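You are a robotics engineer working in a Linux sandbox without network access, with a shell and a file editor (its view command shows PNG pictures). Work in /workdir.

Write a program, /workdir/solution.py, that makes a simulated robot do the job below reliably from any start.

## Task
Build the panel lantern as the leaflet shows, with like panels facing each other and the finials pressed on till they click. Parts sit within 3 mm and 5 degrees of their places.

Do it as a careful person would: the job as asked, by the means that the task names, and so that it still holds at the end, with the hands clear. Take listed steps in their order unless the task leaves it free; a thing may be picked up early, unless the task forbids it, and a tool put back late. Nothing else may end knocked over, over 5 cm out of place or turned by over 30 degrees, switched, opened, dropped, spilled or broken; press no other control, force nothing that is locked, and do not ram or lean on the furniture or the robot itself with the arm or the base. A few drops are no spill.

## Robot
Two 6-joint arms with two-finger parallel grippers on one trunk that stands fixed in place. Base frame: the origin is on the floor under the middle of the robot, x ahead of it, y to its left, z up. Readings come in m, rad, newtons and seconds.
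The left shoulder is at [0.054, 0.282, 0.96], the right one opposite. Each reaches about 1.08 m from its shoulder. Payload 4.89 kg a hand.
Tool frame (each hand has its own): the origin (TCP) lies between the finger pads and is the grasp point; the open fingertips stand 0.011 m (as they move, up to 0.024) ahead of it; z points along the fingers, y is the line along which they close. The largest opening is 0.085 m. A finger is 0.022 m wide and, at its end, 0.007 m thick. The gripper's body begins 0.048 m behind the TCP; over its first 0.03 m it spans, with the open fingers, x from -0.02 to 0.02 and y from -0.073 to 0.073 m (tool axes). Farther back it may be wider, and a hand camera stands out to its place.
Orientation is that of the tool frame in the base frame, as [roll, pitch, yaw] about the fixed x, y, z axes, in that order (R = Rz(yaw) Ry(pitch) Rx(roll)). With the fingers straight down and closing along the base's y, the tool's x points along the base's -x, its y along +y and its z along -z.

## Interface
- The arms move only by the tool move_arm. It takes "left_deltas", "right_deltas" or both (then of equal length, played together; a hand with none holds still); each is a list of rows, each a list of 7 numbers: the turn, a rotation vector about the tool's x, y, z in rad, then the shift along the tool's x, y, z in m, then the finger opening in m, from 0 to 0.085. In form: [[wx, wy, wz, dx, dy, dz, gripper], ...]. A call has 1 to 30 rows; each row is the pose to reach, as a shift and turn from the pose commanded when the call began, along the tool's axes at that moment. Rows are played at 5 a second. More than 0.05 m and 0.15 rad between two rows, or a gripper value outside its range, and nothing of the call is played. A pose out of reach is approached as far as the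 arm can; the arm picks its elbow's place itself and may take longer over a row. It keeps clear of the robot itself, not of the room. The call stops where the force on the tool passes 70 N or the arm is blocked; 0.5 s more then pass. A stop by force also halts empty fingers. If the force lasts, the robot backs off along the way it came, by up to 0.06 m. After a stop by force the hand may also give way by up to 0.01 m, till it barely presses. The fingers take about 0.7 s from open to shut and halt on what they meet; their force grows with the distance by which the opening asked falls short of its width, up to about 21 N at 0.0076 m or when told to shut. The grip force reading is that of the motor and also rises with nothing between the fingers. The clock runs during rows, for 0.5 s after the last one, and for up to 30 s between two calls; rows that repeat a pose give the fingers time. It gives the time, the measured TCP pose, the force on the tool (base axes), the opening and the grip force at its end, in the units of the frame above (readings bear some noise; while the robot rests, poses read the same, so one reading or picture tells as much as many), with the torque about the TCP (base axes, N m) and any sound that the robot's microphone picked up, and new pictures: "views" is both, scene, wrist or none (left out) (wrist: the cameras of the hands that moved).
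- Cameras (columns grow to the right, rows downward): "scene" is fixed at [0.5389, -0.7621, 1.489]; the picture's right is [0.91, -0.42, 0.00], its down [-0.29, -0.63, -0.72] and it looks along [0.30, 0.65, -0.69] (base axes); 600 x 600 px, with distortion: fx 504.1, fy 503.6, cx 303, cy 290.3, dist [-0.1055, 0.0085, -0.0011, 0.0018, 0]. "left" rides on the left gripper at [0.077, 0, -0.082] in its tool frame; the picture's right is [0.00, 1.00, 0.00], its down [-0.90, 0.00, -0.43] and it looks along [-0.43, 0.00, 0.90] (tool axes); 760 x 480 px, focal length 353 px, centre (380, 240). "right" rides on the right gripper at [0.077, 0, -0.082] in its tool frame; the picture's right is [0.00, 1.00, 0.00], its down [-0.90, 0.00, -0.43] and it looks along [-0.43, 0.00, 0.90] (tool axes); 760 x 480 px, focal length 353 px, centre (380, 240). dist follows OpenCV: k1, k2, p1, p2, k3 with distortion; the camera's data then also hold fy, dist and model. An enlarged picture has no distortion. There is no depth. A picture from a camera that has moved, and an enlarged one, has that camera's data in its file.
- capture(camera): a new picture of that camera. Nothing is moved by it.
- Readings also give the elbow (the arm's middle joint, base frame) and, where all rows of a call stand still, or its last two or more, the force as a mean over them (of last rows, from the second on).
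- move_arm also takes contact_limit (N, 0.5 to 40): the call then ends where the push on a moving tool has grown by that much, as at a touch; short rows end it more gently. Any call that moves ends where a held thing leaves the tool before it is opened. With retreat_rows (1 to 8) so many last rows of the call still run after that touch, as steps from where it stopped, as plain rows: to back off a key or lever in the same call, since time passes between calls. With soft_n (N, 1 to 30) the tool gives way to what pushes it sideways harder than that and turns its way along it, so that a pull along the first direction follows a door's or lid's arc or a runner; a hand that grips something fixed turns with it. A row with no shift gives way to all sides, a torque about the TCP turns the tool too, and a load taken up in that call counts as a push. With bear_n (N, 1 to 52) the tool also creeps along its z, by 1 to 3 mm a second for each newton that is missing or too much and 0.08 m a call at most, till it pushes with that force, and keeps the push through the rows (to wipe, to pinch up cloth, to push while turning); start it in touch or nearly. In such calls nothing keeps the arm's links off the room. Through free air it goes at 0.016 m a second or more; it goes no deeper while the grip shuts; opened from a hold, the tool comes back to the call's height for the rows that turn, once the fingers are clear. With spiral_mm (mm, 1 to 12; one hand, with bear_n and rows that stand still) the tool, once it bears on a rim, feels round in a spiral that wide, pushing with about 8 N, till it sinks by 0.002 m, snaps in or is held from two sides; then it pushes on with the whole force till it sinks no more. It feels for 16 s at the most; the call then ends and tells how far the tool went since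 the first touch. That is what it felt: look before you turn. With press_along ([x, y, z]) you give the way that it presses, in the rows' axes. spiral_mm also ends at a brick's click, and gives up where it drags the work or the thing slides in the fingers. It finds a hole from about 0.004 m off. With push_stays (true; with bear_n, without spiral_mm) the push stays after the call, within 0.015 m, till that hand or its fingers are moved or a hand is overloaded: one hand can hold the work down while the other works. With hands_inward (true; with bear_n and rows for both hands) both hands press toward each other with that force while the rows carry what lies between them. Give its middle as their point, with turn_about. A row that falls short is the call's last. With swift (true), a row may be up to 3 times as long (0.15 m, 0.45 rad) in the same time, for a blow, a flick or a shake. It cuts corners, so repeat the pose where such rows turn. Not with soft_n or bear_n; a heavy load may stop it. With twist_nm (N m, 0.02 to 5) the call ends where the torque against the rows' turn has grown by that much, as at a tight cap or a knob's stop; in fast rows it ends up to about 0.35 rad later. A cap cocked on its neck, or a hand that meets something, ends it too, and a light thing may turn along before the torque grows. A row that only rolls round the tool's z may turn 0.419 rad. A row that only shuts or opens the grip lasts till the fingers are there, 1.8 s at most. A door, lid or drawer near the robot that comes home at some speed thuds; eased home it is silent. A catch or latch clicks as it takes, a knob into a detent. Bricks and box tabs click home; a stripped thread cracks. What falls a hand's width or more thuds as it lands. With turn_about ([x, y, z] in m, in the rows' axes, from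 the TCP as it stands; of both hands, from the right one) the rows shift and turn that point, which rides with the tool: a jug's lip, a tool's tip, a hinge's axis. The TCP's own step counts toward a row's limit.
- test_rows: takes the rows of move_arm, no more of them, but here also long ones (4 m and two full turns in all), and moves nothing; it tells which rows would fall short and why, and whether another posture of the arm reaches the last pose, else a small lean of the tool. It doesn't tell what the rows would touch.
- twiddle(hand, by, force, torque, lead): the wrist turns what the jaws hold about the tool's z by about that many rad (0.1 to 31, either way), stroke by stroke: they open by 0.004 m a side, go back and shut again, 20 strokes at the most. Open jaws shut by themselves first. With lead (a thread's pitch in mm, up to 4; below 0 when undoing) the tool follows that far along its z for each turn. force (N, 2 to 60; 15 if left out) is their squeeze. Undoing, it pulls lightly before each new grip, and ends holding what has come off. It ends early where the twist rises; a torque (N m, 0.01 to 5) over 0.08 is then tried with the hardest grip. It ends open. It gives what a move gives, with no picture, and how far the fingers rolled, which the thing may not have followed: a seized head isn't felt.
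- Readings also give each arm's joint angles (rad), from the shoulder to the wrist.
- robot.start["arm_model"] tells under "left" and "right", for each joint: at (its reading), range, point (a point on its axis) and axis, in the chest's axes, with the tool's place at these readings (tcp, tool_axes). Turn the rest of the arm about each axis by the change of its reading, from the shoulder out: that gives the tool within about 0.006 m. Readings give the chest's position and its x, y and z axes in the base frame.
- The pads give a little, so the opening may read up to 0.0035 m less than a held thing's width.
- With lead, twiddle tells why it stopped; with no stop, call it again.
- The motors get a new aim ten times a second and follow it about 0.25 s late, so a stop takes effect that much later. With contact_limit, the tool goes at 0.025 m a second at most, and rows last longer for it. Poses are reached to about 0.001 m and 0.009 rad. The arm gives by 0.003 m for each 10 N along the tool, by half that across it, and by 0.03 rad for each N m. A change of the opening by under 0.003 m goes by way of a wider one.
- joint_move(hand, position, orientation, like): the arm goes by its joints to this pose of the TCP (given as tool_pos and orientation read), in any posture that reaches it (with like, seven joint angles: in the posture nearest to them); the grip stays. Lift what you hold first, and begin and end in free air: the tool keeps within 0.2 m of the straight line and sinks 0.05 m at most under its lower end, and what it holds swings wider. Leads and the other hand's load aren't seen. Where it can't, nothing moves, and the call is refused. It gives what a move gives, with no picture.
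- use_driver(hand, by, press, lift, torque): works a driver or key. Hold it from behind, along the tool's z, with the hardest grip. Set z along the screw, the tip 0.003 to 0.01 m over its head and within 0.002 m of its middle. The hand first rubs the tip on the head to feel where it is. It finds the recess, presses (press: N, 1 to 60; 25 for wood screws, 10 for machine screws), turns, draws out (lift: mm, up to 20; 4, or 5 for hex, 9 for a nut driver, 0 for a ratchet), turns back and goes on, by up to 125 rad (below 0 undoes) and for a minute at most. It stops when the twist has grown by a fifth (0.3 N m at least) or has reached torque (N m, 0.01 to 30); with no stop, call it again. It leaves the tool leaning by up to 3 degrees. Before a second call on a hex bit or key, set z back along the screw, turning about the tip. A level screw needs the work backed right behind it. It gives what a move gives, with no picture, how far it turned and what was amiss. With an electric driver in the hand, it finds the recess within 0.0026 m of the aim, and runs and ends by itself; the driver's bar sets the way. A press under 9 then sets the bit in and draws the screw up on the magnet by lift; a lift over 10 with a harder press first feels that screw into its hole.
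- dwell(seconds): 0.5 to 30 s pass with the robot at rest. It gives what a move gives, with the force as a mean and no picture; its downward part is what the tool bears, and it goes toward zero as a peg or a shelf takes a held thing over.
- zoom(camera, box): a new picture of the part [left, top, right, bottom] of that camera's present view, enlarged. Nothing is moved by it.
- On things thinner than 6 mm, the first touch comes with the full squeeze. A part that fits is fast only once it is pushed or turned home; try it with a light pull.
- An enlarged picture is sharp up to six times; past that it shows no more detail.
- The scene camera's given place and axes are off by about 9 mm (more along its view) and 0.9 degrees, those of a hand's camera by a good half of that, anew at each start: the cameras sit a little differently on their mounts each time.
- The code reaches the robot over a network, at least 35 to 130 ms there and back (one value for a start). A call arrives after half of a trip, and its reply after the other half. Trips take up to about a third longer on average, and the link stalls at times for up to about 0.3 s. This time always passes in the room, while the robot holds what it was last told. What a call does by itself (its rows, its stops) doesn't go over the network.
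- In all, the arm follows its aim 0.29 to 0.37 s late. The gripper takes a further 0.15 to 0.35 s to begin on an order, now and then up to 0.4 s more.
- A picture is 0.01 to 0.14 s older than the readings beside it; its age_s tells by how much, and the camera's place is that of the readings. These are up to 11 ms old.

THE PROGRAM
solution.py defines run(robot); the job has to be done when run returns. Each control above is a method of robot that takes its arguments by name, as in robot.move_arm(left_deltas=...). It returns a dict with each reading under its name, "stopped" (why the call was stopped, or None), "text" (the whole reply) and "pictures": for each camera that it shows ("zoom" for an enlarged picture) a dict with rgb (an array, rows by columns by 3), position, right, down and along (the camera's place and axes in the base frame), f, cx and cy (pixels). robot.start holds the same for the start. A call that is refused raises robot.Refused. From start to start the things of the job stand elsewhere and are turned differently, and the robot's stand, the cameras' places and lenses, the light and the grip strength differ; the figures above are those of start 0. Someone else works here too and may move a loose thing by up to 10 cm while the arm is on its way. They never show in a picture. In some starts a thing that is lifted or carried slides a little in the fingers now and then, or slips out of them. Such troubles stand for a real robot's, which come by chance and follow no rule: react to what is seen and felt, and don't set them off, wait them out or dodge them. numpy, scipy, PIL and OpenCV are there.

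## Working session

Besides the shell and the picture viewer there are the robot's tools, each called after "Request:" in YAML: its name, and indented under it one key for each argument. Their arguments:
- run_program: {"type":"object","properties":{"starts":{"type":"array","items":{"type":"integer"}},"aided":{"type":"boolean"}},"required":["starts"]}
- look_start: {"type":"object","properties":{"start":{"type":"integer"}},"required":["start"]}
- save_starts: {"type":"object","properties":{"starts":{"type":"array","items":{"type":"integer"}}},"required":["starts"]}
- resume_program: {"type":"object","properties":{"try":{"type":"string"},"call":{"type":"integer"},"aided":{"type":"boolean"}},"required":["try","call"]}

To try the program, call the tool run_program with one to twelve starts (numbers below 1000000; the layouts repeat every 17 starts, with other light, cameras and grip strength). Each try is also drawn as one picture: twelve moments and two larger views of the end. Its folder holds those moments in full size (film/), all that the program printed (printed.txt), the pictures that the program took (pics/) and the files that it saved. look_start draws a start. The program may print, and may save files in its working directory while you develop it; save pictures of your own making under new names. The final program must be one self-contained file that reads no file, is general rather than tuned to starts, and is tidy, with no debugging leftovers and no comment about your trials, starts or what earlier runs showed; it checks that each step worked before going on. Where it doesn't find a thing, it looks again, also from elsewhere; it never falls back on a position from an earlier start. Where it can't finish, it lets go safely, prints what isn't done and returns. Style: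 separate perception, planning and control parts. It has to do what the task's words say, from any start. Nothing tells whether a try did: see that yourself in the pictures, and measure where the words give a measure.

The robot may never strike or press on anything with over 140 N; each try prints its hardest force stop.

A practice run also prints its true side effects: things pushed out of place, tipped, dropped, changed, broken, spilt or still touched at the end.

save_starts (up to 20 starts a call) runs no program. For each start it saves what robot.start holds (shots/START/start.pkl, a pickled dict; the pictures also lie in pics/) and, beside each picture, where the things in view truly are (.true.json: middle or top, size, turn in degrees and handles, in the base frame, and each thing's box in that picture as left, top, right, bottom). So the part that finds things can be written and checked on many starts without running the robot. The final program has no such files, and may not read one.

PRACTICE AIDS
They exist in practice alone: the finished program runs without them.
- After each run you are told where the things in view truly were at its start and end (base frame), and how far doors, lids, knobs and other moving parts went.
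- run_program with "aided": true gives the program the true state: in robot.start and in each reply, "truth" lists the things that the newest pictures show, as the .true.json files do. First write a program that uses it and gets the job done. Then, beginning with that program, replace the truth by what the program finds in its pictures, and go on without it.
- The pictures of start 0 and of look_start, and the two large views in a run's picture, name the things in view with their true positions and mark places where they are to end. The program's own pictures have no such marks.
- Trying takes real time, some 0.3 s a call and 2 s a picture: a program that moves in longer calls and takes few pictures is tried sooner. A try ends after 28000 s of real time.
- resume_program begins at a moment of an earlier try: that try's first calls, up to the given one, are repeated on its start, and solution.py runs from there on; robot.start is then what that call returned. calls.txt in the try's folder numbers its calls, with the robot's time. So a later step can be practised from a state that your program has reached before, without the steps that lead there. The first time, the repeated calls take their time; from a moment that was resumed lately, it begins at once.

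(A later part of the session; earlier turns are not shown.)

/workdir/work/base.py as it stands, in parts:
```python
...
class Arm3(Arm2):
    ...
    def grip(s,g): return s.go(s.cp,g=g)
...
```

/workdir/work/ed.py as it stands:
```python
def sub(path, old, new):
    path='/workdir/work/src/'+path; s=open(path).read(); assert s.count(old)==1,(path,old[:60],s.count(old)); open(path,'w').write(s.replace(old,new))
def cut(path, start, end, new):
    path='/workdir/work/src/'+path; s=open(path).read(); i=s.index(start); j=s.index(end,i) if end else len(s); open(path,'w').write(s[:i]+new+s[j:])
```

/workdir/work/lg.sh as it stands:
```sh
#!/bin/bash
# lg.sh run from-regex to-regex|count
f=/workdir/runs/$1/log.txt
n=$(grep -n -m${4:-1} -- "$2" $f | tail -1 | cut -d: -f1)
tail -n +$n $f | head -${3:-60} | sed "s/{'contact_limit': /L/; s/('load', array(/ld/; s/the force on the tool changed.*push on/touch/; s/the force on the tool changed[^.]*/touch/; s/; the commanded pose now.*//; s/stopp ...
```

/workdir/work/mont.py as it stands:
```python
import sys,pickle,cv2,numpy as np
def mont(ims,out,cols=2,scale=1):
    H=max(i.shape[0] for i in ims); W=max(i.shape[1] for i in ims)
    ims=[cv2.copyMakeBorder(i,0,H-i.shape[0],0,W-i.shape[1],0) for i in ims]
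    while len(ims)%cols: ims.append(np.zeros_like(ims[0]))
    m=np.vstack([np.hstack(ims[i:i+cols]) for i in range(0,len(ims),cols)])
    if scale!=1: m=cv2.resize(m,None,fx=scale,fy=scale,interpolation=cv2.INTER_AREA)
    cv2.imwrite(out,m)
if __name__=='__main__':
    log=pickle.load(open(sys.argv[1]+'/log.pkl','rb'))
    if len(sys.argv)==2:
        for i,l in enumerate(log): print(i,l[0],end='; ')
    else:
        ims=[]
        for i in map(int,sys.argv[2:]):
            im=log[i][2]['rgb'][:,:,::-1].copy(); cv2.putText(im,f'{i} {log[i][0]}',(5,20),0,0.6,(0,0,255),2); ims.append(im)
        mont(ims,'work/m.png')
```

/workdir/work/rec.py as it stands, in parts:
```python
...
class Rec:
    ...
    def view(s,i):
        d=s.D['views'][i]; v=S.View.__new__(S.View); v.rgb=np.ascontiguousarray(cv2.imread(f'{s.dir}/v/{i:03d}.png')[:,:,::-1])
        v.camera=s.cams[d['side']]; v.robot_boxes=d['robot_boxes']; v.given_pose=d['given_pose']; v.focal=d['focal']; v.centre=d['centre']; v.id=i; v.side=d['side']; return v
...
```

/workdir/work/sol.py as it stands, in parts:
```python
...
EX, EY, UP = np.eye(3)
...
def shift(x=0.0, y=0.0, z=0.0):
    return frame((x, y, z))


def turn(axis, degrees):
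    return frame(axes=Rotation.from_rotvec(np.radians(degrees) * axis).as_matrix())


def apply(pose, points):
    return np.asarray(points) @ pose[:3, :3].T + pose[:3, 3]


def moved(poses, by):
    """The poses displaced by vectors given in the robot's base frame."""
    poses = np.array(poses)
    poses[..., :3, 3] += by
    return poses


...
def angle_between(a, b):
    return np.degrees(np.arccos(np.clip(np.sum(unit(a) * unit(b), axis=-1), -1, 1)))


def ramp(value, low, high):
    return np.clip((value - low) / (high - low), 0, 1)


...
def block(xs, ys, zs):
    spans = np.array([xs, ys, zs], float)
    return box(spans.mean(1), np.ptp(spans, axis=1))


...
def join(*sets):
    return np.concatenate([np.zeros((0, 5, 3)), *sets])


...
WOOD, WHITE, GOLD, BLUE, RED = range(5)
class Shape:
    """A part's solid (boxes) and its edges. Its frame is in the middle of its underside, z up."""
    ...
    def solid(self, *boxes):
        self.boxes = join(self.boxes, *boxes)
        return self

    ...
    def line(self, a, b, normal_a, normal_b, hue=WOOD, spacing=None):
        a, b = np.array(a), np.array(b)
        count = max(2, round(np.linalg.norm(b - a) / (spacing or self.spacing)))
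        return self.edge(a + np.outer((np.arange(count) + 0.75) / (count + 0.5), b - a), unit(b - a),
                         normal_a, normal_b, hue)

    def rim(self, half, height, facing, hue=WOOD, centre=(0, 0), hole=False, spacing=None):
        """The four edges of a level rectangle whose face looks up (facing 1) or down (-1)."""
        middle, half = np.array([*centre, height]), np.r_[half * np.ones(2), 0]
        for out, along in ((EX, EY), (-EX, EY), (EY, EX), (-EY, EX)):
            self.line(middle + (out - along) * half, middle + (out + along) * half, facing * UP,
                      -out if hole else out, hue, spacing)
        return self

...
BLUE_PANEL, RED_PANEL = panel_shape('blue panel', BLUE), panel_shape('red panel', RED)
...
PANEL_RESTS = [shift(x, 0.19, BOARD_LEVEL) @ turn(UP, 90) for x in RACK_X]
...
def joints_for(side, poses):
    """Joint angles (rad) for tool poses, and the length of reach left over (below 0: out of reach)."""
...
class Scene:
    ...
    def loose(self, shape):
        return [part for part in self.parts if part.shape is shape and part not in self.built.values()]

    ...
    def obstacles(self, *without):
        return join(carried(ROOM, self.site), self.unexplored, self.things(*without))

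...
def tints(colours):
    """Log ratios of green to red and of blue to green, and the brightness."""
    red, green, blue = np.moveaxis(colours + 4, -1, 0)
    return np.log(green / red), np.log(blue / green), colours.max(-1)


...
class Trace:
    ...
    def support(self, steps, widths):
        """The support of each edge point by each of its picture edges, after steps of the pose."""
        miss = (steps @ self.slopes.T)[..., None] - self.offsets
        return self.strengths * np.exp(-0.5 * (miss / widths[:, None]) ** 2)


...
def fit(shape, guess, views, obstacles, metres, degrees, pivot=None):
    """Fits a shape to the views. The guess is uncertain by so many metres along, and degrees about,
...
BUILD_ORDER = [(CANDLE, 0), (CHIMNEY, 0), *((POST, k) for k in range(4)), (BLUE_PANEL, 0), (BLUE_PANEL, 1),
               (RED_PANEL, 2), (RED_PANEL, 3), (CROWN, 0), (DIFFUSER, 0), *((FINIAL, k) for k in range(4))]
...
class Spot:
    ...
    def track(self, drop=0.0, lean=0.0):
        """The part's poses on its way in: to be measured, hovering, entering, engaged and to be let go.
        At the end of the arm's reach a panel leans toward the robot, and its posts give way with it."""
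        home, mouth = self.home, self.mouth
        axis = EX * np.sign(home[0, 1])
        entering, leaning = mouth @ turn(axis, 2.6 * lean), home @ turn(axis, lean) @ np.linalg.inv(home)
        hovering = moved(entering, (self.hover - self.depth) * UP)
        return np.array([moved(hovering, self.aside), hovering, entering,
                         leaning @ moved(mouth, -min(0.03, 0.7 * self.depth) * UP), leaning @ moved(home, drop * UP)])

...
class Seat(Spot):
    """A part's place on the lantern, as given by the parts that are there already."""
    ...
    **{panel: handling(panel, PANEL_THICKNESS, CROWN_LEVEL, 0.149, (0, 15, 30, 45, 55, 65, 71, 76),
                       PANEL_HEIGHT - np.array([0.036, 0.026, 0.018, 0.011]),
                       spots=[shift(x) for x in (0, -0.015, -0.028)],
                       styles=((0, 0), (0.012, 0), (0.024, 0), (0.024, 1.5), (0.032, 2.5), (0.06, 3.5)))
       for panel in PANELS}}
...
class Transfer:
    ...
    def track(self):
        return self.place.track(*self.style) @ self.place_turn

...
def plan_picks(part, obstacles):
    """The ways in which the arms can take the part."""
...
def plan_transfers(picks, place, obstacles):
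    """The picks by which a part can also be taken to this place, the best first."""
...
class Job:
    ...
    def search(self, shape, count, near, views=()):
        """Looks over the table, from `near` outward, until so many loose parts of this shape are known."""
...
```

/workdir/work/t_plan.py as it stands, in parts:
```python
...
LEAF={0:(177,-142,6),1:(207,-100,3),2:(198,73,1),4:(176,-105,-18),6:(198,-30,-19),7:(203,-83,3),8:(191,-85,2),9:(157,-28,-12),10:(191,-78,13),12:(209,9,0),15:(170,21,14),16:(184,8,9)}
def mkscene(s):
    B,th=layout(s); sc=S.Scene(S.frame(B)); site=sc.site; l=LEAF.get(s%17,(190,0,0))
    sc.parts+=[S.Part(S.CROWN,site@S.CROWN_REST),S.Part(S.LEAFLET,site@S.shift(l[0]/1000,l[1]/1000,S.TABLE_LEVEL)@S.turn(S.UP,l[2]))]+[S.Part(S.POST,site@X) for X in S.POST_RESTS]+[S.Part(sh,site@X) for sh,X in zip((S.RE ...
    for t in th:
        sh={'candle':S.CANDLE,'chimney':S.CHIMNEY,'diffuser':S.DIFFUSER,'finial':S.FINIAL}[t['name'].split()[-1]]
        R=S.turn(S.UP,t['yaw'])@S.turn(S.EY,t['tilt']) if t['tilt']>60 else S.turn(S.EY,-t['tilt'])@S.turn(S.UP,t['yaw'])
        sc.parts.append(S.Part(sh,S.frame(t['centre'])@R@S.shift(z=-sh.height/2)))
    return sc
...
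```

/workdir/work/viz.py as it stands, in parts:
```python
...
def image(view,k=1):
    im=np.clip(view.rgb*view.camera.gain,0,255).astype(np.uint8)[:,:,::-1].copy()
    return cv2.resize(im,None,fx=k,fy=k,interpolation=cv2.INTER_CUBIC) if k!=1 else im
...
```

```bash
cd /workdir/work; cat > t_slide.py <<'E'
import re,glob,numpy as np,collections
for d in sorted(glob.glob('/workdir/runs/01[5-9]_*')+glob.glob('/workdir/runs/02*')):
    try: L=open(d+'/log.txt').read().split('\n')
    except: continue
    ev=[];n=0;cur=None;ld=None;inm=False;pre=None
    for l in L:
        m=re.search(r'> insert (\w+( panel)?)@',l)
        if m: cur=m.group(1); n+=1
        m=re.search(r"'load', array\(\[([^\]]*)\]",l)
        if m:
            p=np.array([float(x) for x in m.group(1).split(',')])
        if '> measure' in l: inm=True; fits=[]; continue
        if inm and ' fit ' in l and cur and cur in l.split('[')[0]:
            sc=float(re.search(r'\] (\d\.\d+)/',l).group(1)); mid=np.array([float(x) for x in re.search(r'mid \[([^\]]*)\]',l).group(1).split()]); d0=np.array([float(x) for x in re.search(r'd0 \[([^\]]*)\]',l).group(1).split()])
            fits.append((sc,mid,d0))
        elif inm and ' fit ' not in l and ' view ' not in l:
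            inm=False
            if fits:
                g=fits[0][1]-fits[0][2]; b=max(fits,key=lambda f:f[0]); s=b[1]-g
                if np.linalg.norm(s)>4.5: ev.append('%s@%s slid %s'%(cur,l.split()[0],s.round()))
        m=re.search(r"! (insert|pick) Mishap\('the (.*) slipped",l)
        if m: ev.append('%s@%s OUT(%s)'%(m.group(2),l.split()[0],m.group(1)))
    print(d.split('/')[-1],n,'; '.join(ev))
E
python3 t_slide.py
```

```text
016_start5 16 
019_start0 12 
019_start1 18 red panel@584.7 slid [ 4. -1. -7.]
019_start10 16 
019_start12 7 
019_start13 11 blue panel@608.6 slid [-2. 19.  1.]; blue panel@643.1 slid [-0. -1. -6.]
019_start16 18 post@362.5 slid [ 0.  0. -5.]; post@421.8 slid [ 0.  0. -5.]; post@469.7 slid [-0. -2. -5.]; post@518.4 slid [-0. -0. -6.]; post@560.5 slid [-1. -1. -4.]; red panel@744.9 slid [-4.  1.  2.]
019_start2 16 red panel@537.3 slid [-0.  1. -9.]
019_start3 16 
019_start6 16 post@199.9 slid [5. 0. 0.]
019_start7 18 post@207.3 slid [-5. -0.  1.]; blue panel@676.0 slid [ 2.  5. -1.]; blue panel@763.2 slid [ -0.   0. -11.]
019_start8 15 
019_start9 16 
020_start0 16 
020_start12 19 red panel@620.6 OUT(pick); red panel@685.6 slid [ 0.  0. -6.]; diffuser@769.9 OUT(insert); finial@1231.5 OUT(insert)
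020_start13 9 chimney@192.7 slid [ -1.   0. -25.]; blue panel@482.8 OUT(insert)
020_start8 9 blue panel@497.0 slid [-2. -6. -2.]; blue panel@566.1 slid [0. 4. 3.]; blue panel@576.8 slid [-1. -8. -3.]
021_start17 16 
021_start18 17 
021_start21 17 chimney@135.2 OUT(insert)
021_start22 16 
021_start24 16 
021_start25 19 red panel@522.7 slid [ 1. -0. -8.]; diffuser@678.1 OUT(insert); finial@1035.1 OUT(insert)
021_start28 10 blue panel@512.9 slid [  5.   7. -26.]
021_start31 11 red panel@489.0 slid [ 5. -0. -3.]; crown@580.8 OUT(insert)
021_start32 17 
021_start33 16 
```

```bash
cd /workdir/work; W=150 ./lg.sh 021_start21 "> pick chimney" 12 | grep -v " fit "; W=150 ./lg.sh 020_start12 "^ 6[01].*> pick red" 14 | grep -v " fit ";  W=150 ./lg.sh 020_start13 "> pick blue" 12 | grep -v " fit "; W=150 ./lg.sh 021_start31 "> pick crown" 30; grep -h "> pick .* panel" ../runs/021*/log.txt | sed 's/.*> pick //; s/@[^]]*]//; s/ c[0-9.]* / /' | sort | uniq -c | sort -rn
```

```text
 115.5 > pick chimney@[-120. -436. -1.] t0 right t30 c0.3 (0, 0)
 118.5 #45 r 1 rows [-107.4 -459.4 116.4] e [-0.2 -0.4 0.1] 0.24 F [0.2 0. -0.1] w69.2 sl94 
 123.8 #46 r 21 rows [-140.7 -436. 77.5] e [0.5 0.2 0.3] 0.19 F [0.2 -0.5 1.1] w69.2 sl194 
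 123.8 view 16 r f709 eye [-246.4 -429.7 103.7]
 127.7 #48 r 14 rows [-125.7 -435.4 19. ] e [-0.2 0.5 -0.4] 0.28 F [0.7 0.5 0.3] w69.2 sl205 L4} 
 129.9 #49 r 1 rows [-125.7 -435.4 19. ] e [-0.1 0.3 -0.2] 0.17 F [-0.4 -0.2 -0.2] w50.3 sl204 
 132.7 #50 r 10 rows [-125.5 -435.9 57.4] e [0.1 -0.2 0.2] 0.28 F [-0.7 -0.4 0. ] w50.3 sl206 L10} ld[-120.1, -435.9, 0.5])) 
 132.7 > insert chimney@[-120. -436. 38.] t0 right t30 c0.3 (0, 0)
 135.2 #51 r 17 rows [-66.4 -229.2 119.6] e [-60.6 -227.5 -4.4] 13.48 F [-0.4 0.7 0.3] w0.0 sl266 row 8: the held thing left the tool; the commanded p
 135.2 ! insert Mishap('the chimney slipped out of the fingers')
 605.4 > pick red panel@[-84. 190. 34.] t0 left t15 c0.8 (0, 0)
 608.8 #257 l 1 rows [-120.7 67.7 266.3] e [-0.2 -0.1 0.8] 0.30 F [-0.3 0.2 0.1] w20.3 sl253 
 611.4 #258 l 8 rows [-85.9 199.8 143.5] e [-1.4 -1.9 1. ] 0.48 F [0. 0.8 -0.1] w20.3 sl163 
 611.4 view 72 l f531 eye [-83.2 301.6 202.9]
 615.3 #260 l 14 rows [-83.5 195.7 83.8] e [1.6 1.7 0.8] 0.62 F [-1.3 0.7 0.4] w20.3 sl175 L4} 
 617.0 #261 l 1 rows [-84. 195.7 84. ] e [0.4 1. 0.7] 0.27 F [-1.2 0.4 0.6] w2.3 sl174 
 620.6 #262 l 12 rows [-84.4 193.4 130.9] e [0. -1.2 -0.4] 0.38 F [0.3 0.2 0.3] w0.2 sl162 L10} row 13: the held thing left the tool; the commanded po
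 620.6 ! pick Mishap('the red panel slipped out of the fingers')
 622.1 #263 l 1 rows [-84.4 193.4 130.9] e [0. 0. 0.] 0.00 F [-0.6 -0.3 0.3] w19.9 sl162 
 624.6 #264 l 8 rows [-85.2 201.3 190.9] e [-0.6 0. 0.5] 0.00 F [-0.6 0.4 0.3] w19.9 sl146 
 624.6 > inspect red panel@[-84. 190. 34.] t0
 626.6 #265 l 4 rows [-94.1 182.1 189.5] e [0.7 0.2 0.8] 0.23 F [0.1 0.6 0.3] w19.9 sl143 
 409.4 > pick blue panel@[-20. 190. 33.] t0 right t55 c4.8 (0, 0)
 414.0 #178 r 1 rows [-46. -15.6 146.6] e [-0.9 0.3 0. ] 0.23 F [0.2 0.2 -0.1] w20.2 sl95 
 414.0 > park left
 418.8 #179 l 19 rows [-392. 566.4 343.1] e [-3.1 -3.8 -0.5] 0.38 F [-0.2 -0.3 0. ] w36.4 sl237 
 418.8 < park True
 421.7 #180 r 9 rows [-20.9 150.2 158. ] e [-1.4 0.1 0.1] 0.29 F [0.4 0.1 0.4] w20.2 sl66 
 421.7 view 50 r f631 eye [-14.6 33.3 142. ]
 425.6 #182 r 14 rows [-18.9 179.4 104.9] e [0.8 1.2 0.1] 0.30 F [0.1 -0.2 -0.4] w20.2 sl56 L4} 
 427.1 #183 r 1 rows [-18.9 179.4 104.8] e [0.5 0.7 -0.1] 0.27 F [-0.3 -0.6 -0.2] w2.4 sl56 
 430.5 #184 r 12 rows [-19.7 179.3 152.8] e [-0.3 0.7 -0.1] 0.27 F [0.1 0.5 -1. ] w2.4 sl53 L10} ld[-20.1, 190. , 22. ])) 
 559.6 > pick crown@[-5. -200. -9.] t0 right t30 c0.4 (0, 0)
 562.5 #239 r 1 rows [-122.5 -66.6 265.8] e [-0. 0.1 0.5] 0.23 F [-0.4 0.2 0.2] w51.3 sl273 
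 565.3 #240 r 9 rows [-64.2 -226.5 65.3] e [-0.6 0.1 0.6] 0.36 F [-0.2 0.1 0.2] w51.3 sl168 
 565.3 view 72 r f543 eye [-61.5 -328.4 97. ]
 565.3 fit 333 crown [72] 0.76/215 mid [-4.9 -199.6 -9. ] d0 [0.1 0.5 -0.1] dR [-0. 0.1 -0. ] tilt0.1 TRUE-fit [-0.4 0.2 1.5] t0
 565.3 fit 334 crown [72] 0.77/215 mid [-4.9 -199.5 -9. ] d0 [0.2 0.6 -0.2] dR [-0. 0.1 -0. ] tilt0.1 TRUE-fit [-0.4 0.2 1.5] t0
 569.3 #242 r 14 rows [-64.1 -210.2 6.1] e [-0.6 0.4 -0.6] 0.30 F [-0.2 -0.7 -0.2] w51.3 sl171 L4} 
 570.9 #243 r 1 rows [-64.1 -210.3 6.4] e [-0.4 0.1 -0.1] 0.20 F [-0.4 0.4 0.2] w32.7 sl170 
 573.6 #244 r 9 rows [-64.4 -210.6 39.4] e [-0.7 -0.2 -0.1] 0.30 F [0.8 -0.5 -1.1] w32.7 sl167 L10} ld[-6. , -199.9, 18.8])) 
 573.6 > insert crown@[-6. -200. 24.] t0 right t30 c0.4 (0, 0)
 573.6 > park left
 578.2 #245 l 18 rows [-409.2 399.9 343.3] e [0. -0.7 -0.1] 0.25 F [0.4 -0.3 1.5] w20.1 sl221 
 578.2 < park True
 580.8 #246 r 17 rows [-68.9 -203.6 175.7] e [-10.4 -192.2 -10.5] 0.34 F [0.5 0. -1.2] w0.2 sl143 row 8: the held thing left the tool; the commanded p
 580.8 ! insert Mishap('the crown slipped out of the fingers')
 582.7 #247 r 1 rows [-69. -203.9 175.9] e [-0.1 -0.3 0.2] 0.16 F [0.3 -0.6 0.3] w50.6 sl143 
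 585.3 #248 r 8 rows [-68.6 -220. 233.3] e [-0. -0.8 -0.3] 0.16 F [-0.7 0.5 -0.1] w50.6 sl126 
 585.3 > inspect crown@[-5. -200. -9.] t0
 587.2 #249 r 4 rows [-14.7 -258.4 135.1] e [0.6 -0.3 -0.1] 0.17 F [-0.1 -0.4 -0.8] w50.6 sl119 
 589.0 #250 r 1 rows [-14.7 -258.5 134.8] e [0.3 -0.3 -0.4] 0.17 F [0.2 0.1 -0.7] w85.2 sl119 
 589.0 view 73 r f630 eye [-28.8 -353.7 180.7]
 594.0 #252 r 18 rows [-51. -162.4 135.2] e [-0.7 -0.2 0. ] 0.40 F [0.3 -0.9 -0.2] w85.2 sl128 
 594.0 view 74 r f524 eye [-126.7 -101.3 180.8]
 594.0 fit 335 crown [73, 74] 0.33/480 mid [-6.6 -204.9 -8.6] d0 [-1.5 -4.8 0.2] dR [-0.1 -0.6 1. ] tilt0.6 TRUE-fit [-36.7 -0.5 1.1] t0
 594.0 fit 336 crown [73, 74] 0.34/480 mid [-10.4 -205. -8.9] d0 [-5.4 -4.8 -0.1] dR [-0.2 0.1 1.1] tilt0.2 TRUE-fit [-32.8 -0.4 1.4] t0
 594.0 fit 337 crown [73, 74] 0.34/480 mid [-10.5 -205. -8.9] d0 [-5.4 -4.8 -8. ] dR [-0.2 0. 1.1] tilt0.2 TRUE-fit [-32.8 -0.4 1.4] t0
 594.0 fit 338 crown [73, 74] 0.26/483 mid [-6. -202.4 8.6] d0 [-0.7 -2.2 1.5] dR [0.6 -2.3 0.9] tilt2.4 TRUE-fit [-37.3 -3. -16.1] t0
 594.0 fit 339 crown [73, 74] 0.26/483 mid [-2.5 -201.3 12.6] d0 [2.1 -1.2 -2.5] dR [0.1 5.3 0.3] tilt5.3 TRUE-fit [-40.8 -4.1 -20.1] t0
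 594.0 fit 340 crown [73, 74] 0.18/469 mid [-2.3 -200.3 19.6] d0 [2.8 -0.1 -3.5] dR [0.8 -0.7 0.9] tilt1.0 TRUE-fit [-41. -5.1 -27.1] t0
 594.0 < inspect False
     10 red panel t0 left t15 (0, 0)
      5 blue panel t0 left t15 (0, 0)
      4 red panel t0 left t30 (0, 0)
      4 blue panel t0 left t45 (0, 0)
      3 red panel t0 right t15 (0, 0)
      2 blue panel t0 left t65 (0.06, 3.5)
      2 blue panel t0 left t65 (0.012, 0)
      2 blue panel t0 left t55 (0, 0)
      2 blue panel t0 left t30 (0, 0)
      1 red panel t0 right t30 (0, 0)
      1 blue panel t0 right t45^ (0, 0)
      1 blue panel t0 left t76^ (0.032, 2.5)
      1 blue panel t0 left t55^ (0, 0)
      1 blue panel t0 left t45 (0.012, 0)
```

```bash
cd /workdir/work; W=170 ./lg.sh 021_start28 "> put_back" 60 | grep -v "fit .* base" | cut -c1-170 | head -52
```

```text
 512.9 > put_back blue panel@[30. 4. 182.] t8 left t65 c11.1 (0.06, 3.5)
 512.9 > insert blue panel@[30. 4. 182.] t8 left t65 c11.1 (0, 0)
 517.8 #230 l 12 rows [44.6 214.3 151.4] e [0.3 0.9 -0.6] 0.34 F [0.6 0.6 0.4] w2.5 sl10 ld[45.3, 190.8, 21.5])) 
 521.6 #231 r 13 rows [-91.9 96.6 149.2] e [-2.7 -0.3 1.5] 0.32 F [-0.1 0.2 0.3] w84.8 sl160 
 521.6 > measure left
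 521.6 view 58 l f400 eye [42.3 314.6 108.9]
 521.6 view 59 r f799 eye [-187.5 113.1 202.2]
 521.6 fit 254 blue panel [58, 59] 0.69/205 mid [45.9 190.2 80.6] d0 [0.1 -0.5 -0.4] dR [0. 0.1 0. ] tilt0.4 TRUE-fit [-1.8 -0.7 1.6] t0
 521.6 fit 255 blue panel [58, 59] 0.69/205 mid [45.9 190.2 80.5] d0 [0.1 -0.5 1.5] dR [0. 0.1 0.1] tilt0.4 TRUE-fit [-1.9 -0.7 1.7] t0
 521.6 fit 256 blue panel [58, 59] 0.68/204 mid [45.9 190.2 80.5] d0 [0.2 -0.6 9.5] dR [0. 0.1 0. ] tilt0.4 TRUE-fit [-1.9 -0.7 1.7] t0
 521.6 fit 257 blue panel [58, 59] 0.50/193 mid [47.7 190.6 62.1] d0 [2.6 -0.1 -0.9] dR [0.2 -0.5 1.8] tilt0.3 TRUE-fit [-3.6 -1.1 20. ] t0
 521.6 fit 258 blue panel [58, 59] 0.46/165 mid [46.5 190.4 56.4] d0 [1.4 -0.3 1.4] dR [0.1 -0.6 0.5] tilt0.3 TRUE-fit [-2.5 -0.9 25.8] t0
 523.6 #234 l 1 rows [44.7 214. 152.4] e [0.7 -0. 0. ] 0.42 F [0.2 0.1 0.4] w2.5 sl10 ld[45.6, 190. , 22.1])) 
 524.7 #235 l 1 rows [44.6 214.1 152.3] e [0.6 0.1 -0.1] 0.42 F [0.1 -0.5 0.1] w2.5 sl10 ld[45.5, 190.1, 22. ])) 
 524.7 > feel_in left blue panel@[46. 190. 81.] t0 left t65 c11.1 (0, 0)
 527.8 #236 l 15 rows [43.2 214.6 125.8] e [-0.7 0.6 4.4] 0.40 F [-0.8 -0.4 0.2] w2.5 sl14 L2} ld[44.1, 190.3, -4.5])) row 13: touch
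 527.8 ruled out [-1.6 0.3 1.4]
 528.9 #237 l 1 rows [44.2 213.2 128.6] e [0.3 -0.8 -0.2] 0.42 F [0. -0.6 -0.5] w2.5 sl13 ld[45.2, 189.2, -1.7])) 
 530.5 #238 l 7 rows [43.2 214.7 126. ] e [-0.8 0.7 4.6] 0.44 F [-0.3 0.9 0.4] w2.5 sl14 L2} ld[44.1, 190.4, -4.3])) row 5: touch
 530.5 ruled out [-1.6 0.4 1.6]
 531.5 #239 l 1 rows [44.2 214.3 128.8] e [0.2 0.3 -0.2] 0.43 F [0.7 0.2 -1.1] w2.5 sl13 ld[45.1, 190.3, -1.5])) 
 533.2 #240 l 7 rows [44.2 214.3 126.1] e [0.2 0.3 4.7] 0.44 F [0.1 -0.3 1. ] w2.5 sl13 L2} ld[45.1, 190. , -4.2])) row 6: touch
 533.2 ruled out [-0.6 0. 1.7]
 534.3 #241 l 1 rows [43.9 213.6 128.8] e [-0.1 -0.4 -0.3] 0.42 F [0. -0.8 -0.4] w2.5 sl14 ld[44.9, 189.6, -1.5])) 
 536.0 #242 l 7 rows [43.9 213.8 126.1] e [-0.5 -0.2 4.7] 0.43 F [0. 0.6 0.6] w2.5 sl14 L2} ld[44.9, 189.5, -4.2])) row 6: touch
 536.0 ruled out [-0.9 -0.5 1.7]
 537.0 #243 l 1 rows [43.9 213.8 128.7] e [-0.5 -0.2 -0.4] 0.42 F [-0.1 -0.2 -0.6] w2.5 sl14 ld[44.9, 189.8, -1.6])) 
 538.5 #244 l 7 rows [44.2 214.6 125.9] e [-0.3 0.4 4.5] 0.43 F [-0.5 -0.9 0. ] w2.5 sl13 L2} ld[45.2, 190.3, -4.4])) row 4: touch
 538.5 ruled out [-0.6 0.3 1.5]
 539.6 #245 l 1 rows [45.3 213.6 129.3] e [0.8 -0.6 0.4] 0.42 F [0.2 -0.6 -1.2] w2.5 sl12 ld[46.3, 189.6, -1. ])) 
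 541.2 #246 l 7 rows [44.4 213.8 125.8] e [-0.2 -0.2 4.4] 0.43 F [-0.9 0.2 0.2] w2.5 sl13 L2} ld[45.3, 189.6, -4.5])) row 5: touch
 541.2 ruled out [-0.4 -0.3 1.4]
 542.3 #247 l 1 rows [44.7 213.8 128.8] e [0.1 -0.2 -0. ] 0.43 F [-0.3 -0.7 -0.4] w2.5 sl12 ld[45.6, 189.8, -1.5])) 
 544.0 #248 l 7 rows [44.7 214.8 125.9] e [-0. 0.5 4.5] 0.43 F [-0.1 0.4 -0.7] w2.5 sl13 L2} ld[45.7, 190.5, -4.4])) row 6: touch
 544.0 ruled out [-0.1 0.5 1.5]
 545.0 #249 l 1 rows [44.8 213.8 128.6] e [0.1 -0.5 -0.3] 0.43 F [0.1 -0.6 -0.2] w2.5 sl12 ld[45.7, 189.8, -1.7])) 
 545.0 < feel_in False
 546.9 #250 l 5 rows [43.9 214.3 153. ] e [-0.1 0.3 0.6] 0.43 F [-0.2 0. -0.7] w2.5 sl11 ld[44.7, 190.3, 22.7])) 
 555.6 #252 r 34 rows [-6.2 70.4 187. ] e [-1.2 -1.6 0.9] 0.20 F [0.6 0.9 0.3] w84.8 sl48 
 555.6 > measure left
 555.6 view 60 l f402 eye [41.5 314.8 111.4]
 555.6 view 61 r f935 eye [35.3 -8.9 252.6]
 555.6 fit 259 blue panel [60, 61] 0.60/203 mid [44.7 190.6 82.3] d0 [0.2 0.5 0.1] dR [0.1 -0.6 -0.8] tilt0.2 TRUE-fit [-0.6 -1.1 1.9] t0
 555.6 fit 260 blue panel [60, 61] 0.62/194 mid [44.5 191.9 80.4] d0 [0.1 2.3 0.2] dR [0.7 -0.7 -0.5] tilt0.8 TRUE-fit [-0.5 -2.4 3.8] t0
 555.6 fit 261 blue panel [60, 61] 0.61/185 mid [44.6 196.1 72.2] d0 [-0.2 7.9 0.1] dR [1.9 -0.4 -0.3] tilt2.0 TRUE-fit [-0.5 -6.6 12. ] t0
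 555.6 fit 262 blue panel [60, 61] 0.60/183 mid [44.7 198.5 67.3] d0 [-0. 11.6 3.2] dR [3.2 -0.4 -0.2] tilt3.2 TRUE-fit [-0.7 -9. 16.9] t0
 555.6 fit 263 blue panel [60, 61] 0.52/178 mid [44.6 195.8 57.2] d0 [0.2 7.4 1. ] dR [1.8 -0.7 -0.3] tilt1.9 TRUE-fit [-0.6 -6.3 27. ] t0
 557.6 #255 l 1 rows [45. 213.8 153.2] e [0.1 0. 1. ] 0.40 F [-0.1 0.7 0.6] w2.5 sl11 ld[45.1, 190.5, 23. ])) 
 558.7 #256 l 1 rows [44.7 213.1 152.4] e [-0.2 -0.7 0.2] 0.40 F [0.7 -0.3 -1.2] w2.5 sl12 ld[44.8, 189.8, 22.2])) 
 558.7 > feel_in left blue panel@[45. 190. 82.] t0 left t65 c11.1 (0, 0)
 561.5 #257 l 15 rows [44.6 214.2 125.9] e [-0.2 0.4 4.7] 0.34 F [0.2 -0.6 0.4] w2.5 sl15 L2} ld[44.8, 190.6, -4.3])) row 12: touch
 561.5 ruled out [-0.9 0.7 1.6]
```

```bash
cd /workdir/work; python3 -c "
from rec import *
r=Rec('021_start28')
ims=[cv2.imread(r.dir+'/v/%03d.png'%i) for i in (58,59,61,55)]
cv2.imwrite('m.png',np.vstack([np.hstack(ims[:2]),np.hstack(ims[2:])]))
"
```

```text
(no output)
```

View /workdir/work/m.png

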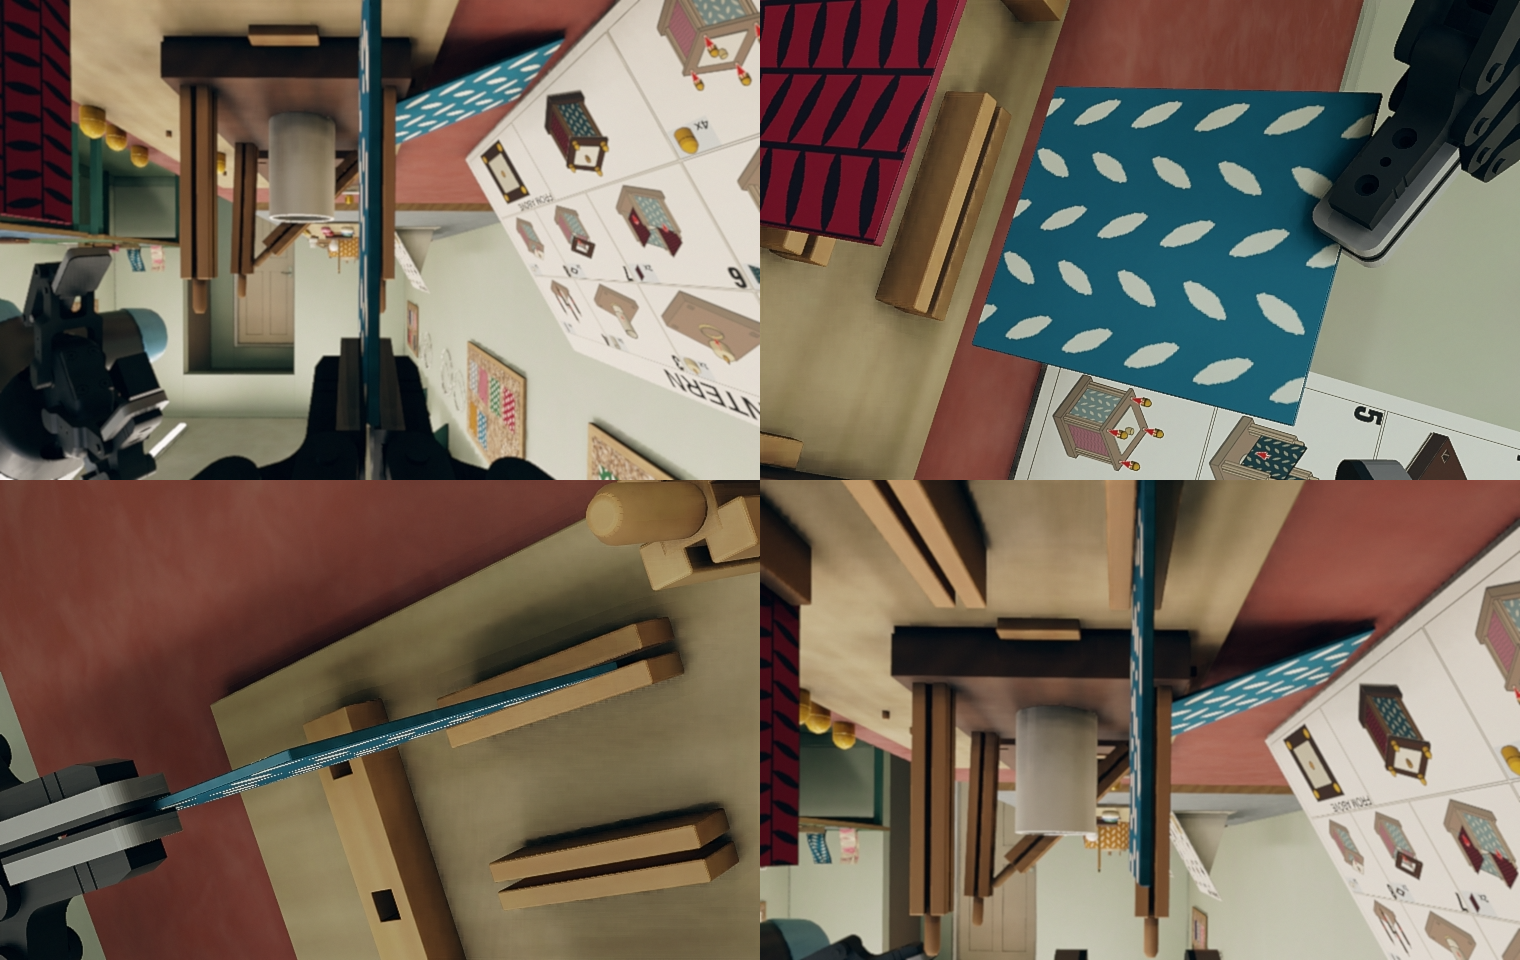

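```bash
cd /workdir/work; cat > t_rail.py <<'E'
from rec import *
from sol import *
def rail(h,w,g,L):
    s=Shape('rail',WOOD,2,0.004)
    for sg in (-1,1):
        c=(0,sg*(g/2+w/2)); s.rim(np.array([L/2,w/2]),h,1,centre=c); s.rim(np.array([L/2,w/2]),0,-1,centre=c)
        s.solid(block((-L/2,L/2),(c[1]-w/2,c[1]+w/2),(0,h)))
        for sx,sy in itertools.product((-1,1),repeat=2): s.line((sx*L/2,c[1]+sy*w/2,0),(sx*L/2,c[1]+sy*w/2,h),sx*EX,sy*EY)
    return s
r=Rec('021_start28'); V=[r.view(i) for i in (59,61,55,58,44)]
def sc(p,k=2):
    sh=rail(*p); f=fit(sh,r.site@PANEL_RESTS[k],V[:4],join(),0.001,0.5); return f
p=[0.02,0.006,0.004,0.09]
for it in range(2):
  for j,vals in enumerate((np.arange(14,28,1),np.arange(4,9,0.5),np.arange(2.5,6,0.4),np.arange(60,100,2))):
    res=[]
    for v in vals:
        q=list(p); q[j]=v/1000; res.append(sc(q).score)
    p[j]=vals[np.argmax(res)]/1000; print(j,p,np.round(100*np.array(res)))
f=sc(p); print((np.linalg.solve(r.site,f.pose))[:3,3]*1000,f.score)
ims=[]
for v in V[:4]:
    im=viz.image(v); viz.support(im,v,rail(*p),f.pose,join()); ims.append(im)
cv2.imwrite('m.png',np.vstack([np.hstack(ims[:2]),np.hstack(ims[2:])]))
E
python3 t_rail.py
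```

```text
0 [np.float64(0.018), 0.006, 0.004, 0.09] [40. 44. 45. 44. 48. 47. 47. 44. 43. 35. 36. 44. 43. 42.]
1 [np.float64(0.018), np.float64(0.0075), 0.004, 0.09] [46. 50. 48. 47. 48. 50. 53. 55. 53. 48.]
2 [np.float64(0.018), np.float64(0.0075), np.float64(0.0040999999999999995), 0.09] [45. 48. 51. 55. 55. 54. 51. 47. 45.]
3 [np.float64(0.018), np.float64(0.0075), np.float64(0.0040999999999999995), np.float64(0.094)] [48. 52. 53. 52. 52. 55. 53. 51. 53. 54. 54. 56. 56. 54. 55. 55. 56. 56. 55. 54.]
0 [np.float64(0.019), np.float64(0.0075), np.float64(0.0040999999999999995), np.float64(0.094)] [53. 55. 56. 56. 56. 58. 57. 54. 54. 54. 40. 43. 43. 43.]
1 [np.float64(0.019), np.float64(0.0075), np.float64(0.0040999999999999995), np.float64(0.094)] [48. 48. 46. 44. 47. 50. 56. 58. 55. 44.]
2 [np.float64(0.019), np.float64(0.0075), np.float64(0.0040999999999999995), np.float64(0.094)] [44. 48. 52. 55. 58. 57. 54. 46. 42.]
3 [np.float64(0.019), np.float64(0.0075), np.float64(0.0040999999999999995), np.float64(0.094)] [53. 51. 52. 53. 53. 55. 52. 52. 53. 52. 55. 56. 57. 56. 57. 56. 57. 58. 55. 54.]
[-20.7 192.4 -27.4] 0.5757176017372204
```

View /workdir/work/m.png

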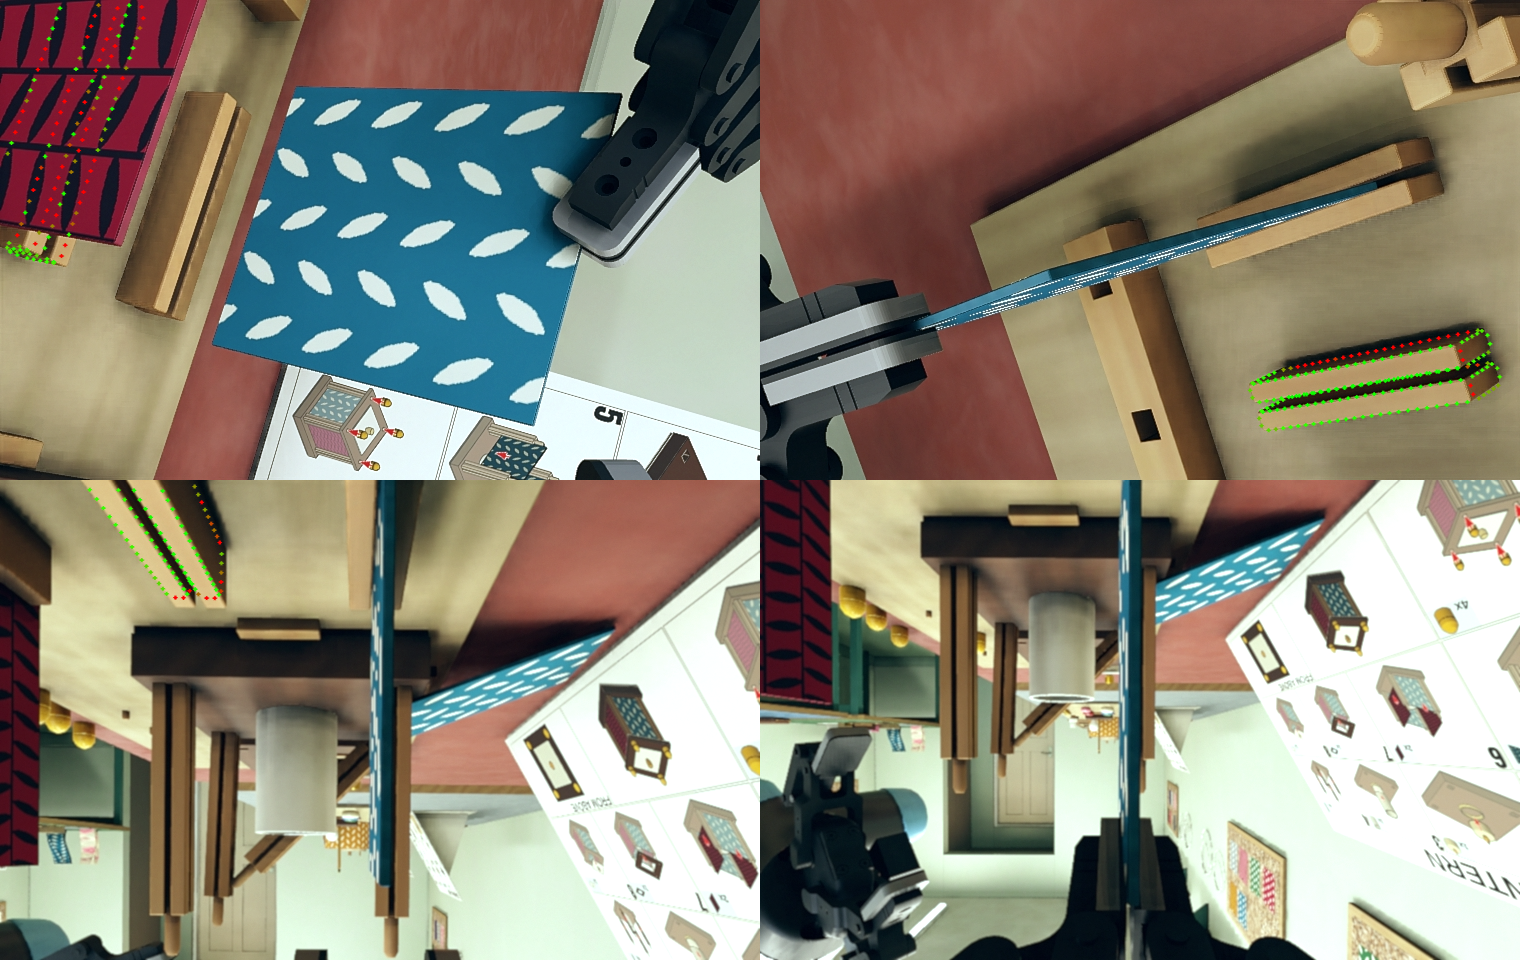

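```bash
cd /workdir/work; rm -rf src_021; cp -r src src_021; python3 - <<'E'
from ed import *
sub('e1_grasps.py',"""        entering, leaning = mouth @ turn(axis, 2.6 * lean), home @ turn(axis, lean) @ np.linalg.inv(home)
        hovering = moved(entering, (self.hover - self.depth) * UP)
        return np.array([moved(hovering, self.aside), hovering, entering,
""","""        hovering = moved(mouth @ turn(axis, 2.6 * lean), (self.hover - self.depth) * UP)
        leaning = home @ turn(axis, lean) @ np.linalg.inv(home)
        return np.array([moved(hovering, self.aside), hovering, mouth @ turn(axis, 1.5 * lean),
""")
sub('e1_grasps.py',"""PANEL_HEIGHT - np.array([0.036, 0.026, 0.018, 0.011]),
                       spots=[shift(x) for x in (0, -0.015, -0.028)],
                       styles=((0, 0), (0.012, 0), (0.024, 0), (0.024, 1.5), (0.032, 2.5), (0.06, 3.5)))""",
"""PANEL_HEIGHT - np.array([0.048, 0.036, 0.026, 0.018, 0.011]),
                       spots=[shift(x) for x in (0, -0.015, -0.028, -0.04)],
                       styles=((0, 0), (0.012, 0), (0.024, 0), (0.024, 1.5), (0.04, 2), (0.055, 2.5), (0.07, 2.7)))""")
E
python3 build.py; cat > t_far3.py <<'E'
from t_plan import *
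from sol import *
for s,leaf in ((11,(188,-23,1.5)),(0,None)):
  if leaf: LEAF[s]=leaf
  for dx in (0,0.002):
    sc=mkscene(s)
    for p in sc.parts: p.pose=moved(p.pose,(dx,0,-0.001))
    sc.site=sc.base.pose
    for shape,k in BUILD_ORDER[:6]:
        part=sc.loose(shape)[0]; part.pose=Seat(sc,shape,k).home; sc.built[shape,k]=part
    seat=Seat(sc,BLUE_PANEL,0)
    for part in sc.loose(BLUE_PANEL)+sc.loose(RED_PANEL):
        t0=time.time(); part.shape=BLUE_PANEL
        ob=sc.obstacles(part); P=plan_picks(part,ob); T=plan_transfers(P,seat,ob)
        print(s,dx,'x%.0f'%((part.middle-sc.site[:3,3])[0]*1000),len(P),'maxtilt',max(round(angle_between(p.grip[:3,2],-UP)) for p in P),end=' | ')
        for t in T[:3]:
            tip=apply(t.grip,0.024*UP)
            print('%s t%d%s tip(%.0f,%.0f) c%.1f %s sl%s'%(t.side[0],round(angle_between(t.grip[:3,2],-UP)),'^' if t.grip[2,0]>0.01 else '',tip[0]*1000,119-tip[2]*1000,t.cost,t.style,(joints_for(t.side,t.track@t.grip)[1]*1000).round().astype(int)),end=' | ')
        print('%.1fs'%(time.time()-t0))
E
python3 t_far3.py
```

```text
11 0 x-19 316 maxtilt 76 | l t76^ tip(-31,15) c10.0 (0.055, 2.5) sl[13 10  5  9  9] | l t76^ tip(-31,25) c10.1 (0.055, 2.5) sl[13 10  6  9  9] | l t71^ tip(-31,38) c10.3 (0.07, 2.7) sl[32 10  5  9  9] | 0.8s
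11 0 x45 113 maxtilt 71 | 0.3s
11 0 x-149 587 maxtilt 76 | l t76^ tip(-31,15) c9.7 (0.055, 2.5) sl[13 10  5  9  9] | l t76^ tip(-31,25) c9.9 (0.055, 2.5) sl[13 10  6  9  9] | r t76 tip(-31,15) c10.1 (0.055, 2.5) sl[13 10  5  9  9] | 1.2s
11 0 x-85 329 maxtilt 76 | l t76^ tip(-31,15) c9.8 (0.055, 2.5) sl[13 10  5  9  9] | l t76^ tip(-31,25) c10.0 (0.055, 2.5) sl[13 10  6  9  9] | l t76^ tip(-31,7) c10.2 (0.055, 2.5) sl[13  9  5  8  9] | 0.9s
11 0.002 x-19 316 maxtilt 76 | l t76^ tip(-31,37) c10.8 (0.07, 2.7) sl[13 10  5  8  8] | l t76^ tip(-31,25) c11.0 (0.07, 2.7) sl[13  9  5  8  8] | l t76^ tip(-31,15) c11.3 (0.07, 2.7) sl[13  9  4  7  8] | 0.5s
11 0.002 x45 88 maxtilt 65 | 0.2s
11 0.002 x-149 587 maxtilt 76 | l t76^ tip(-31,37) c10.6 (0.07, 2.7) sl[13 10  5  8  8] | l t76^ tip(-31,25) c10.8 (0.07, 2.7) sl[13  9  5  8  8] | l t76^ tip(-31,15) c11.1 (0.07, 2.7) sl[13  9  4  7  8] | 1.2s
11 0.002 x-85 327 maxtilt 76 | l t76^ tip(-31,37) c10.7 (0.07, 2.7) sl[13 10  5  8  8] | l t76^ tip(-31,25) c10.9 (0.07, 2.7) sl[13  9  5  8  8] | l t76^ tip(-31,15) c11.2 (0.07, 2.7) sl[13  9  4  7  8] | 1.1s
0 0 x-19 316 maxtilt 76 | l t76^ tip(-31,15) c10.0 (0.055, 2.5) sl[13 10  5  9  9] | l t76^ tip(-31,25) c10.1 (0.055, 2.5) sl[13 10  6  9  9] | l t71^ tip(-31,38) c10.3 (0.07, 2.7) sl[32 10  5  9  9] | 0.6s
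0 0 x45 113 maxtilt 71 | 0.3s
0 0 x-149 597 maxtilt 76 | l t76^ tip(-31,15) c9.7 (0.055, 2.5) sl[13 10  5  9  9] | l t76^ tip(-31,25) c9.9 (0.055, 2.5) sl[13 10  6  9  9] | r t76 tip(-31,15) c10.1 (0.055, 2.5) sl[13 10  5  9  9] | 1.1s
0 0 x-85 329 maxtilt 76 | l t76^ tip(-31,15) c9.8 (0.055, 2.5) sl[13 10  5  9  9] | l t76^ tip(-31,25) c10.0 (0.055, 2.5) sl[13 10  6  9  9] | l t76^ tip(-31,7) c10.2 (0.055, 2.5) sl[13  9  5  8  9] | 1.0s
0 0.002 x-19 316 maxtilt 76 | l t76^ tip(-31,37) c10.8 (0.07, 2.7) sl[13 10  5  8  8] | l t76^ tip(-31,25) c11.0 (0.07, 2.7) sl[13  9  5  8  8] | l t76^ tip(-31,15) c11.3 (0.07, 2.7) sl[13  9  4  7  8] | 0.8s
0 0.002 x45 88 maxtilt 65 | 0.3s
0 0.002 x-149 597 maxtilt 76 | l t76^ tip(-31,37) c10.6 (0.07, 2.7) sl[13 10  5  8  8] | l t76^ tip(-31,25) c10.8 (0.07, 2.7) sl[13  9  5  8  8] | r t76^ tip(-31,37) c11.1 (0.07, 2.7) sl[13 10  5  8  8] | 1.1s
0 0.002 x-85 327 maxtilt 76 | l t76^ tip(-31,37) c10.7 (0.07, 2.7) sl[13 10  5  8  8] | l t76^ tip(-31,25) c10.9 (0.07, 2.7) sl[13  9  5  8  8] | l t76^ tip(-31,15) c11.2 (0.07, 2.7) sl[13  9  4  7  8] | 0.9s
```

```bash
cd /workdir/work; cat > t_brown.py <<'E'
from rec import *
from sol import *
def brown(c):
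    g,b,v=tints(c); return ramp(g,-0.1,-0.17)*ramp(b,-0.22,-0.3)*ramp(b,-0.85,-0.7)*ramp(g,-0.62,-0.52)*ramp(v,15,30)
ims=[]
for n,ids in (('021_start28',(53,54)),('021_start31',(73,74)),('020_start13',(4,8)),('021_start22',(3,9))):
    r=Rec(n)
    for i in ids:
        v=r.view(i); c=cv2.GaussianBlur(v.rgb.astype(np.float32),(0,0),1)*v.camera.gain
        m=brown(c); ims.append(cv2.resize(np.hstack([np.clip(c[:,:,::-1],0,255).astype(np.uint8),np.repeat((m*255).astype(np.uint8)[...,None],3,2)]),None,fx=0.55,fy=0.55,interpolation=cv2.INTER_AREA))
cv2.imwrite('m.png',np.vstack([np.hstack(ims[k:k+2]) for k in range(0,8,2)]))
E
python3 t_brown.py
```

```text
(no output)
```

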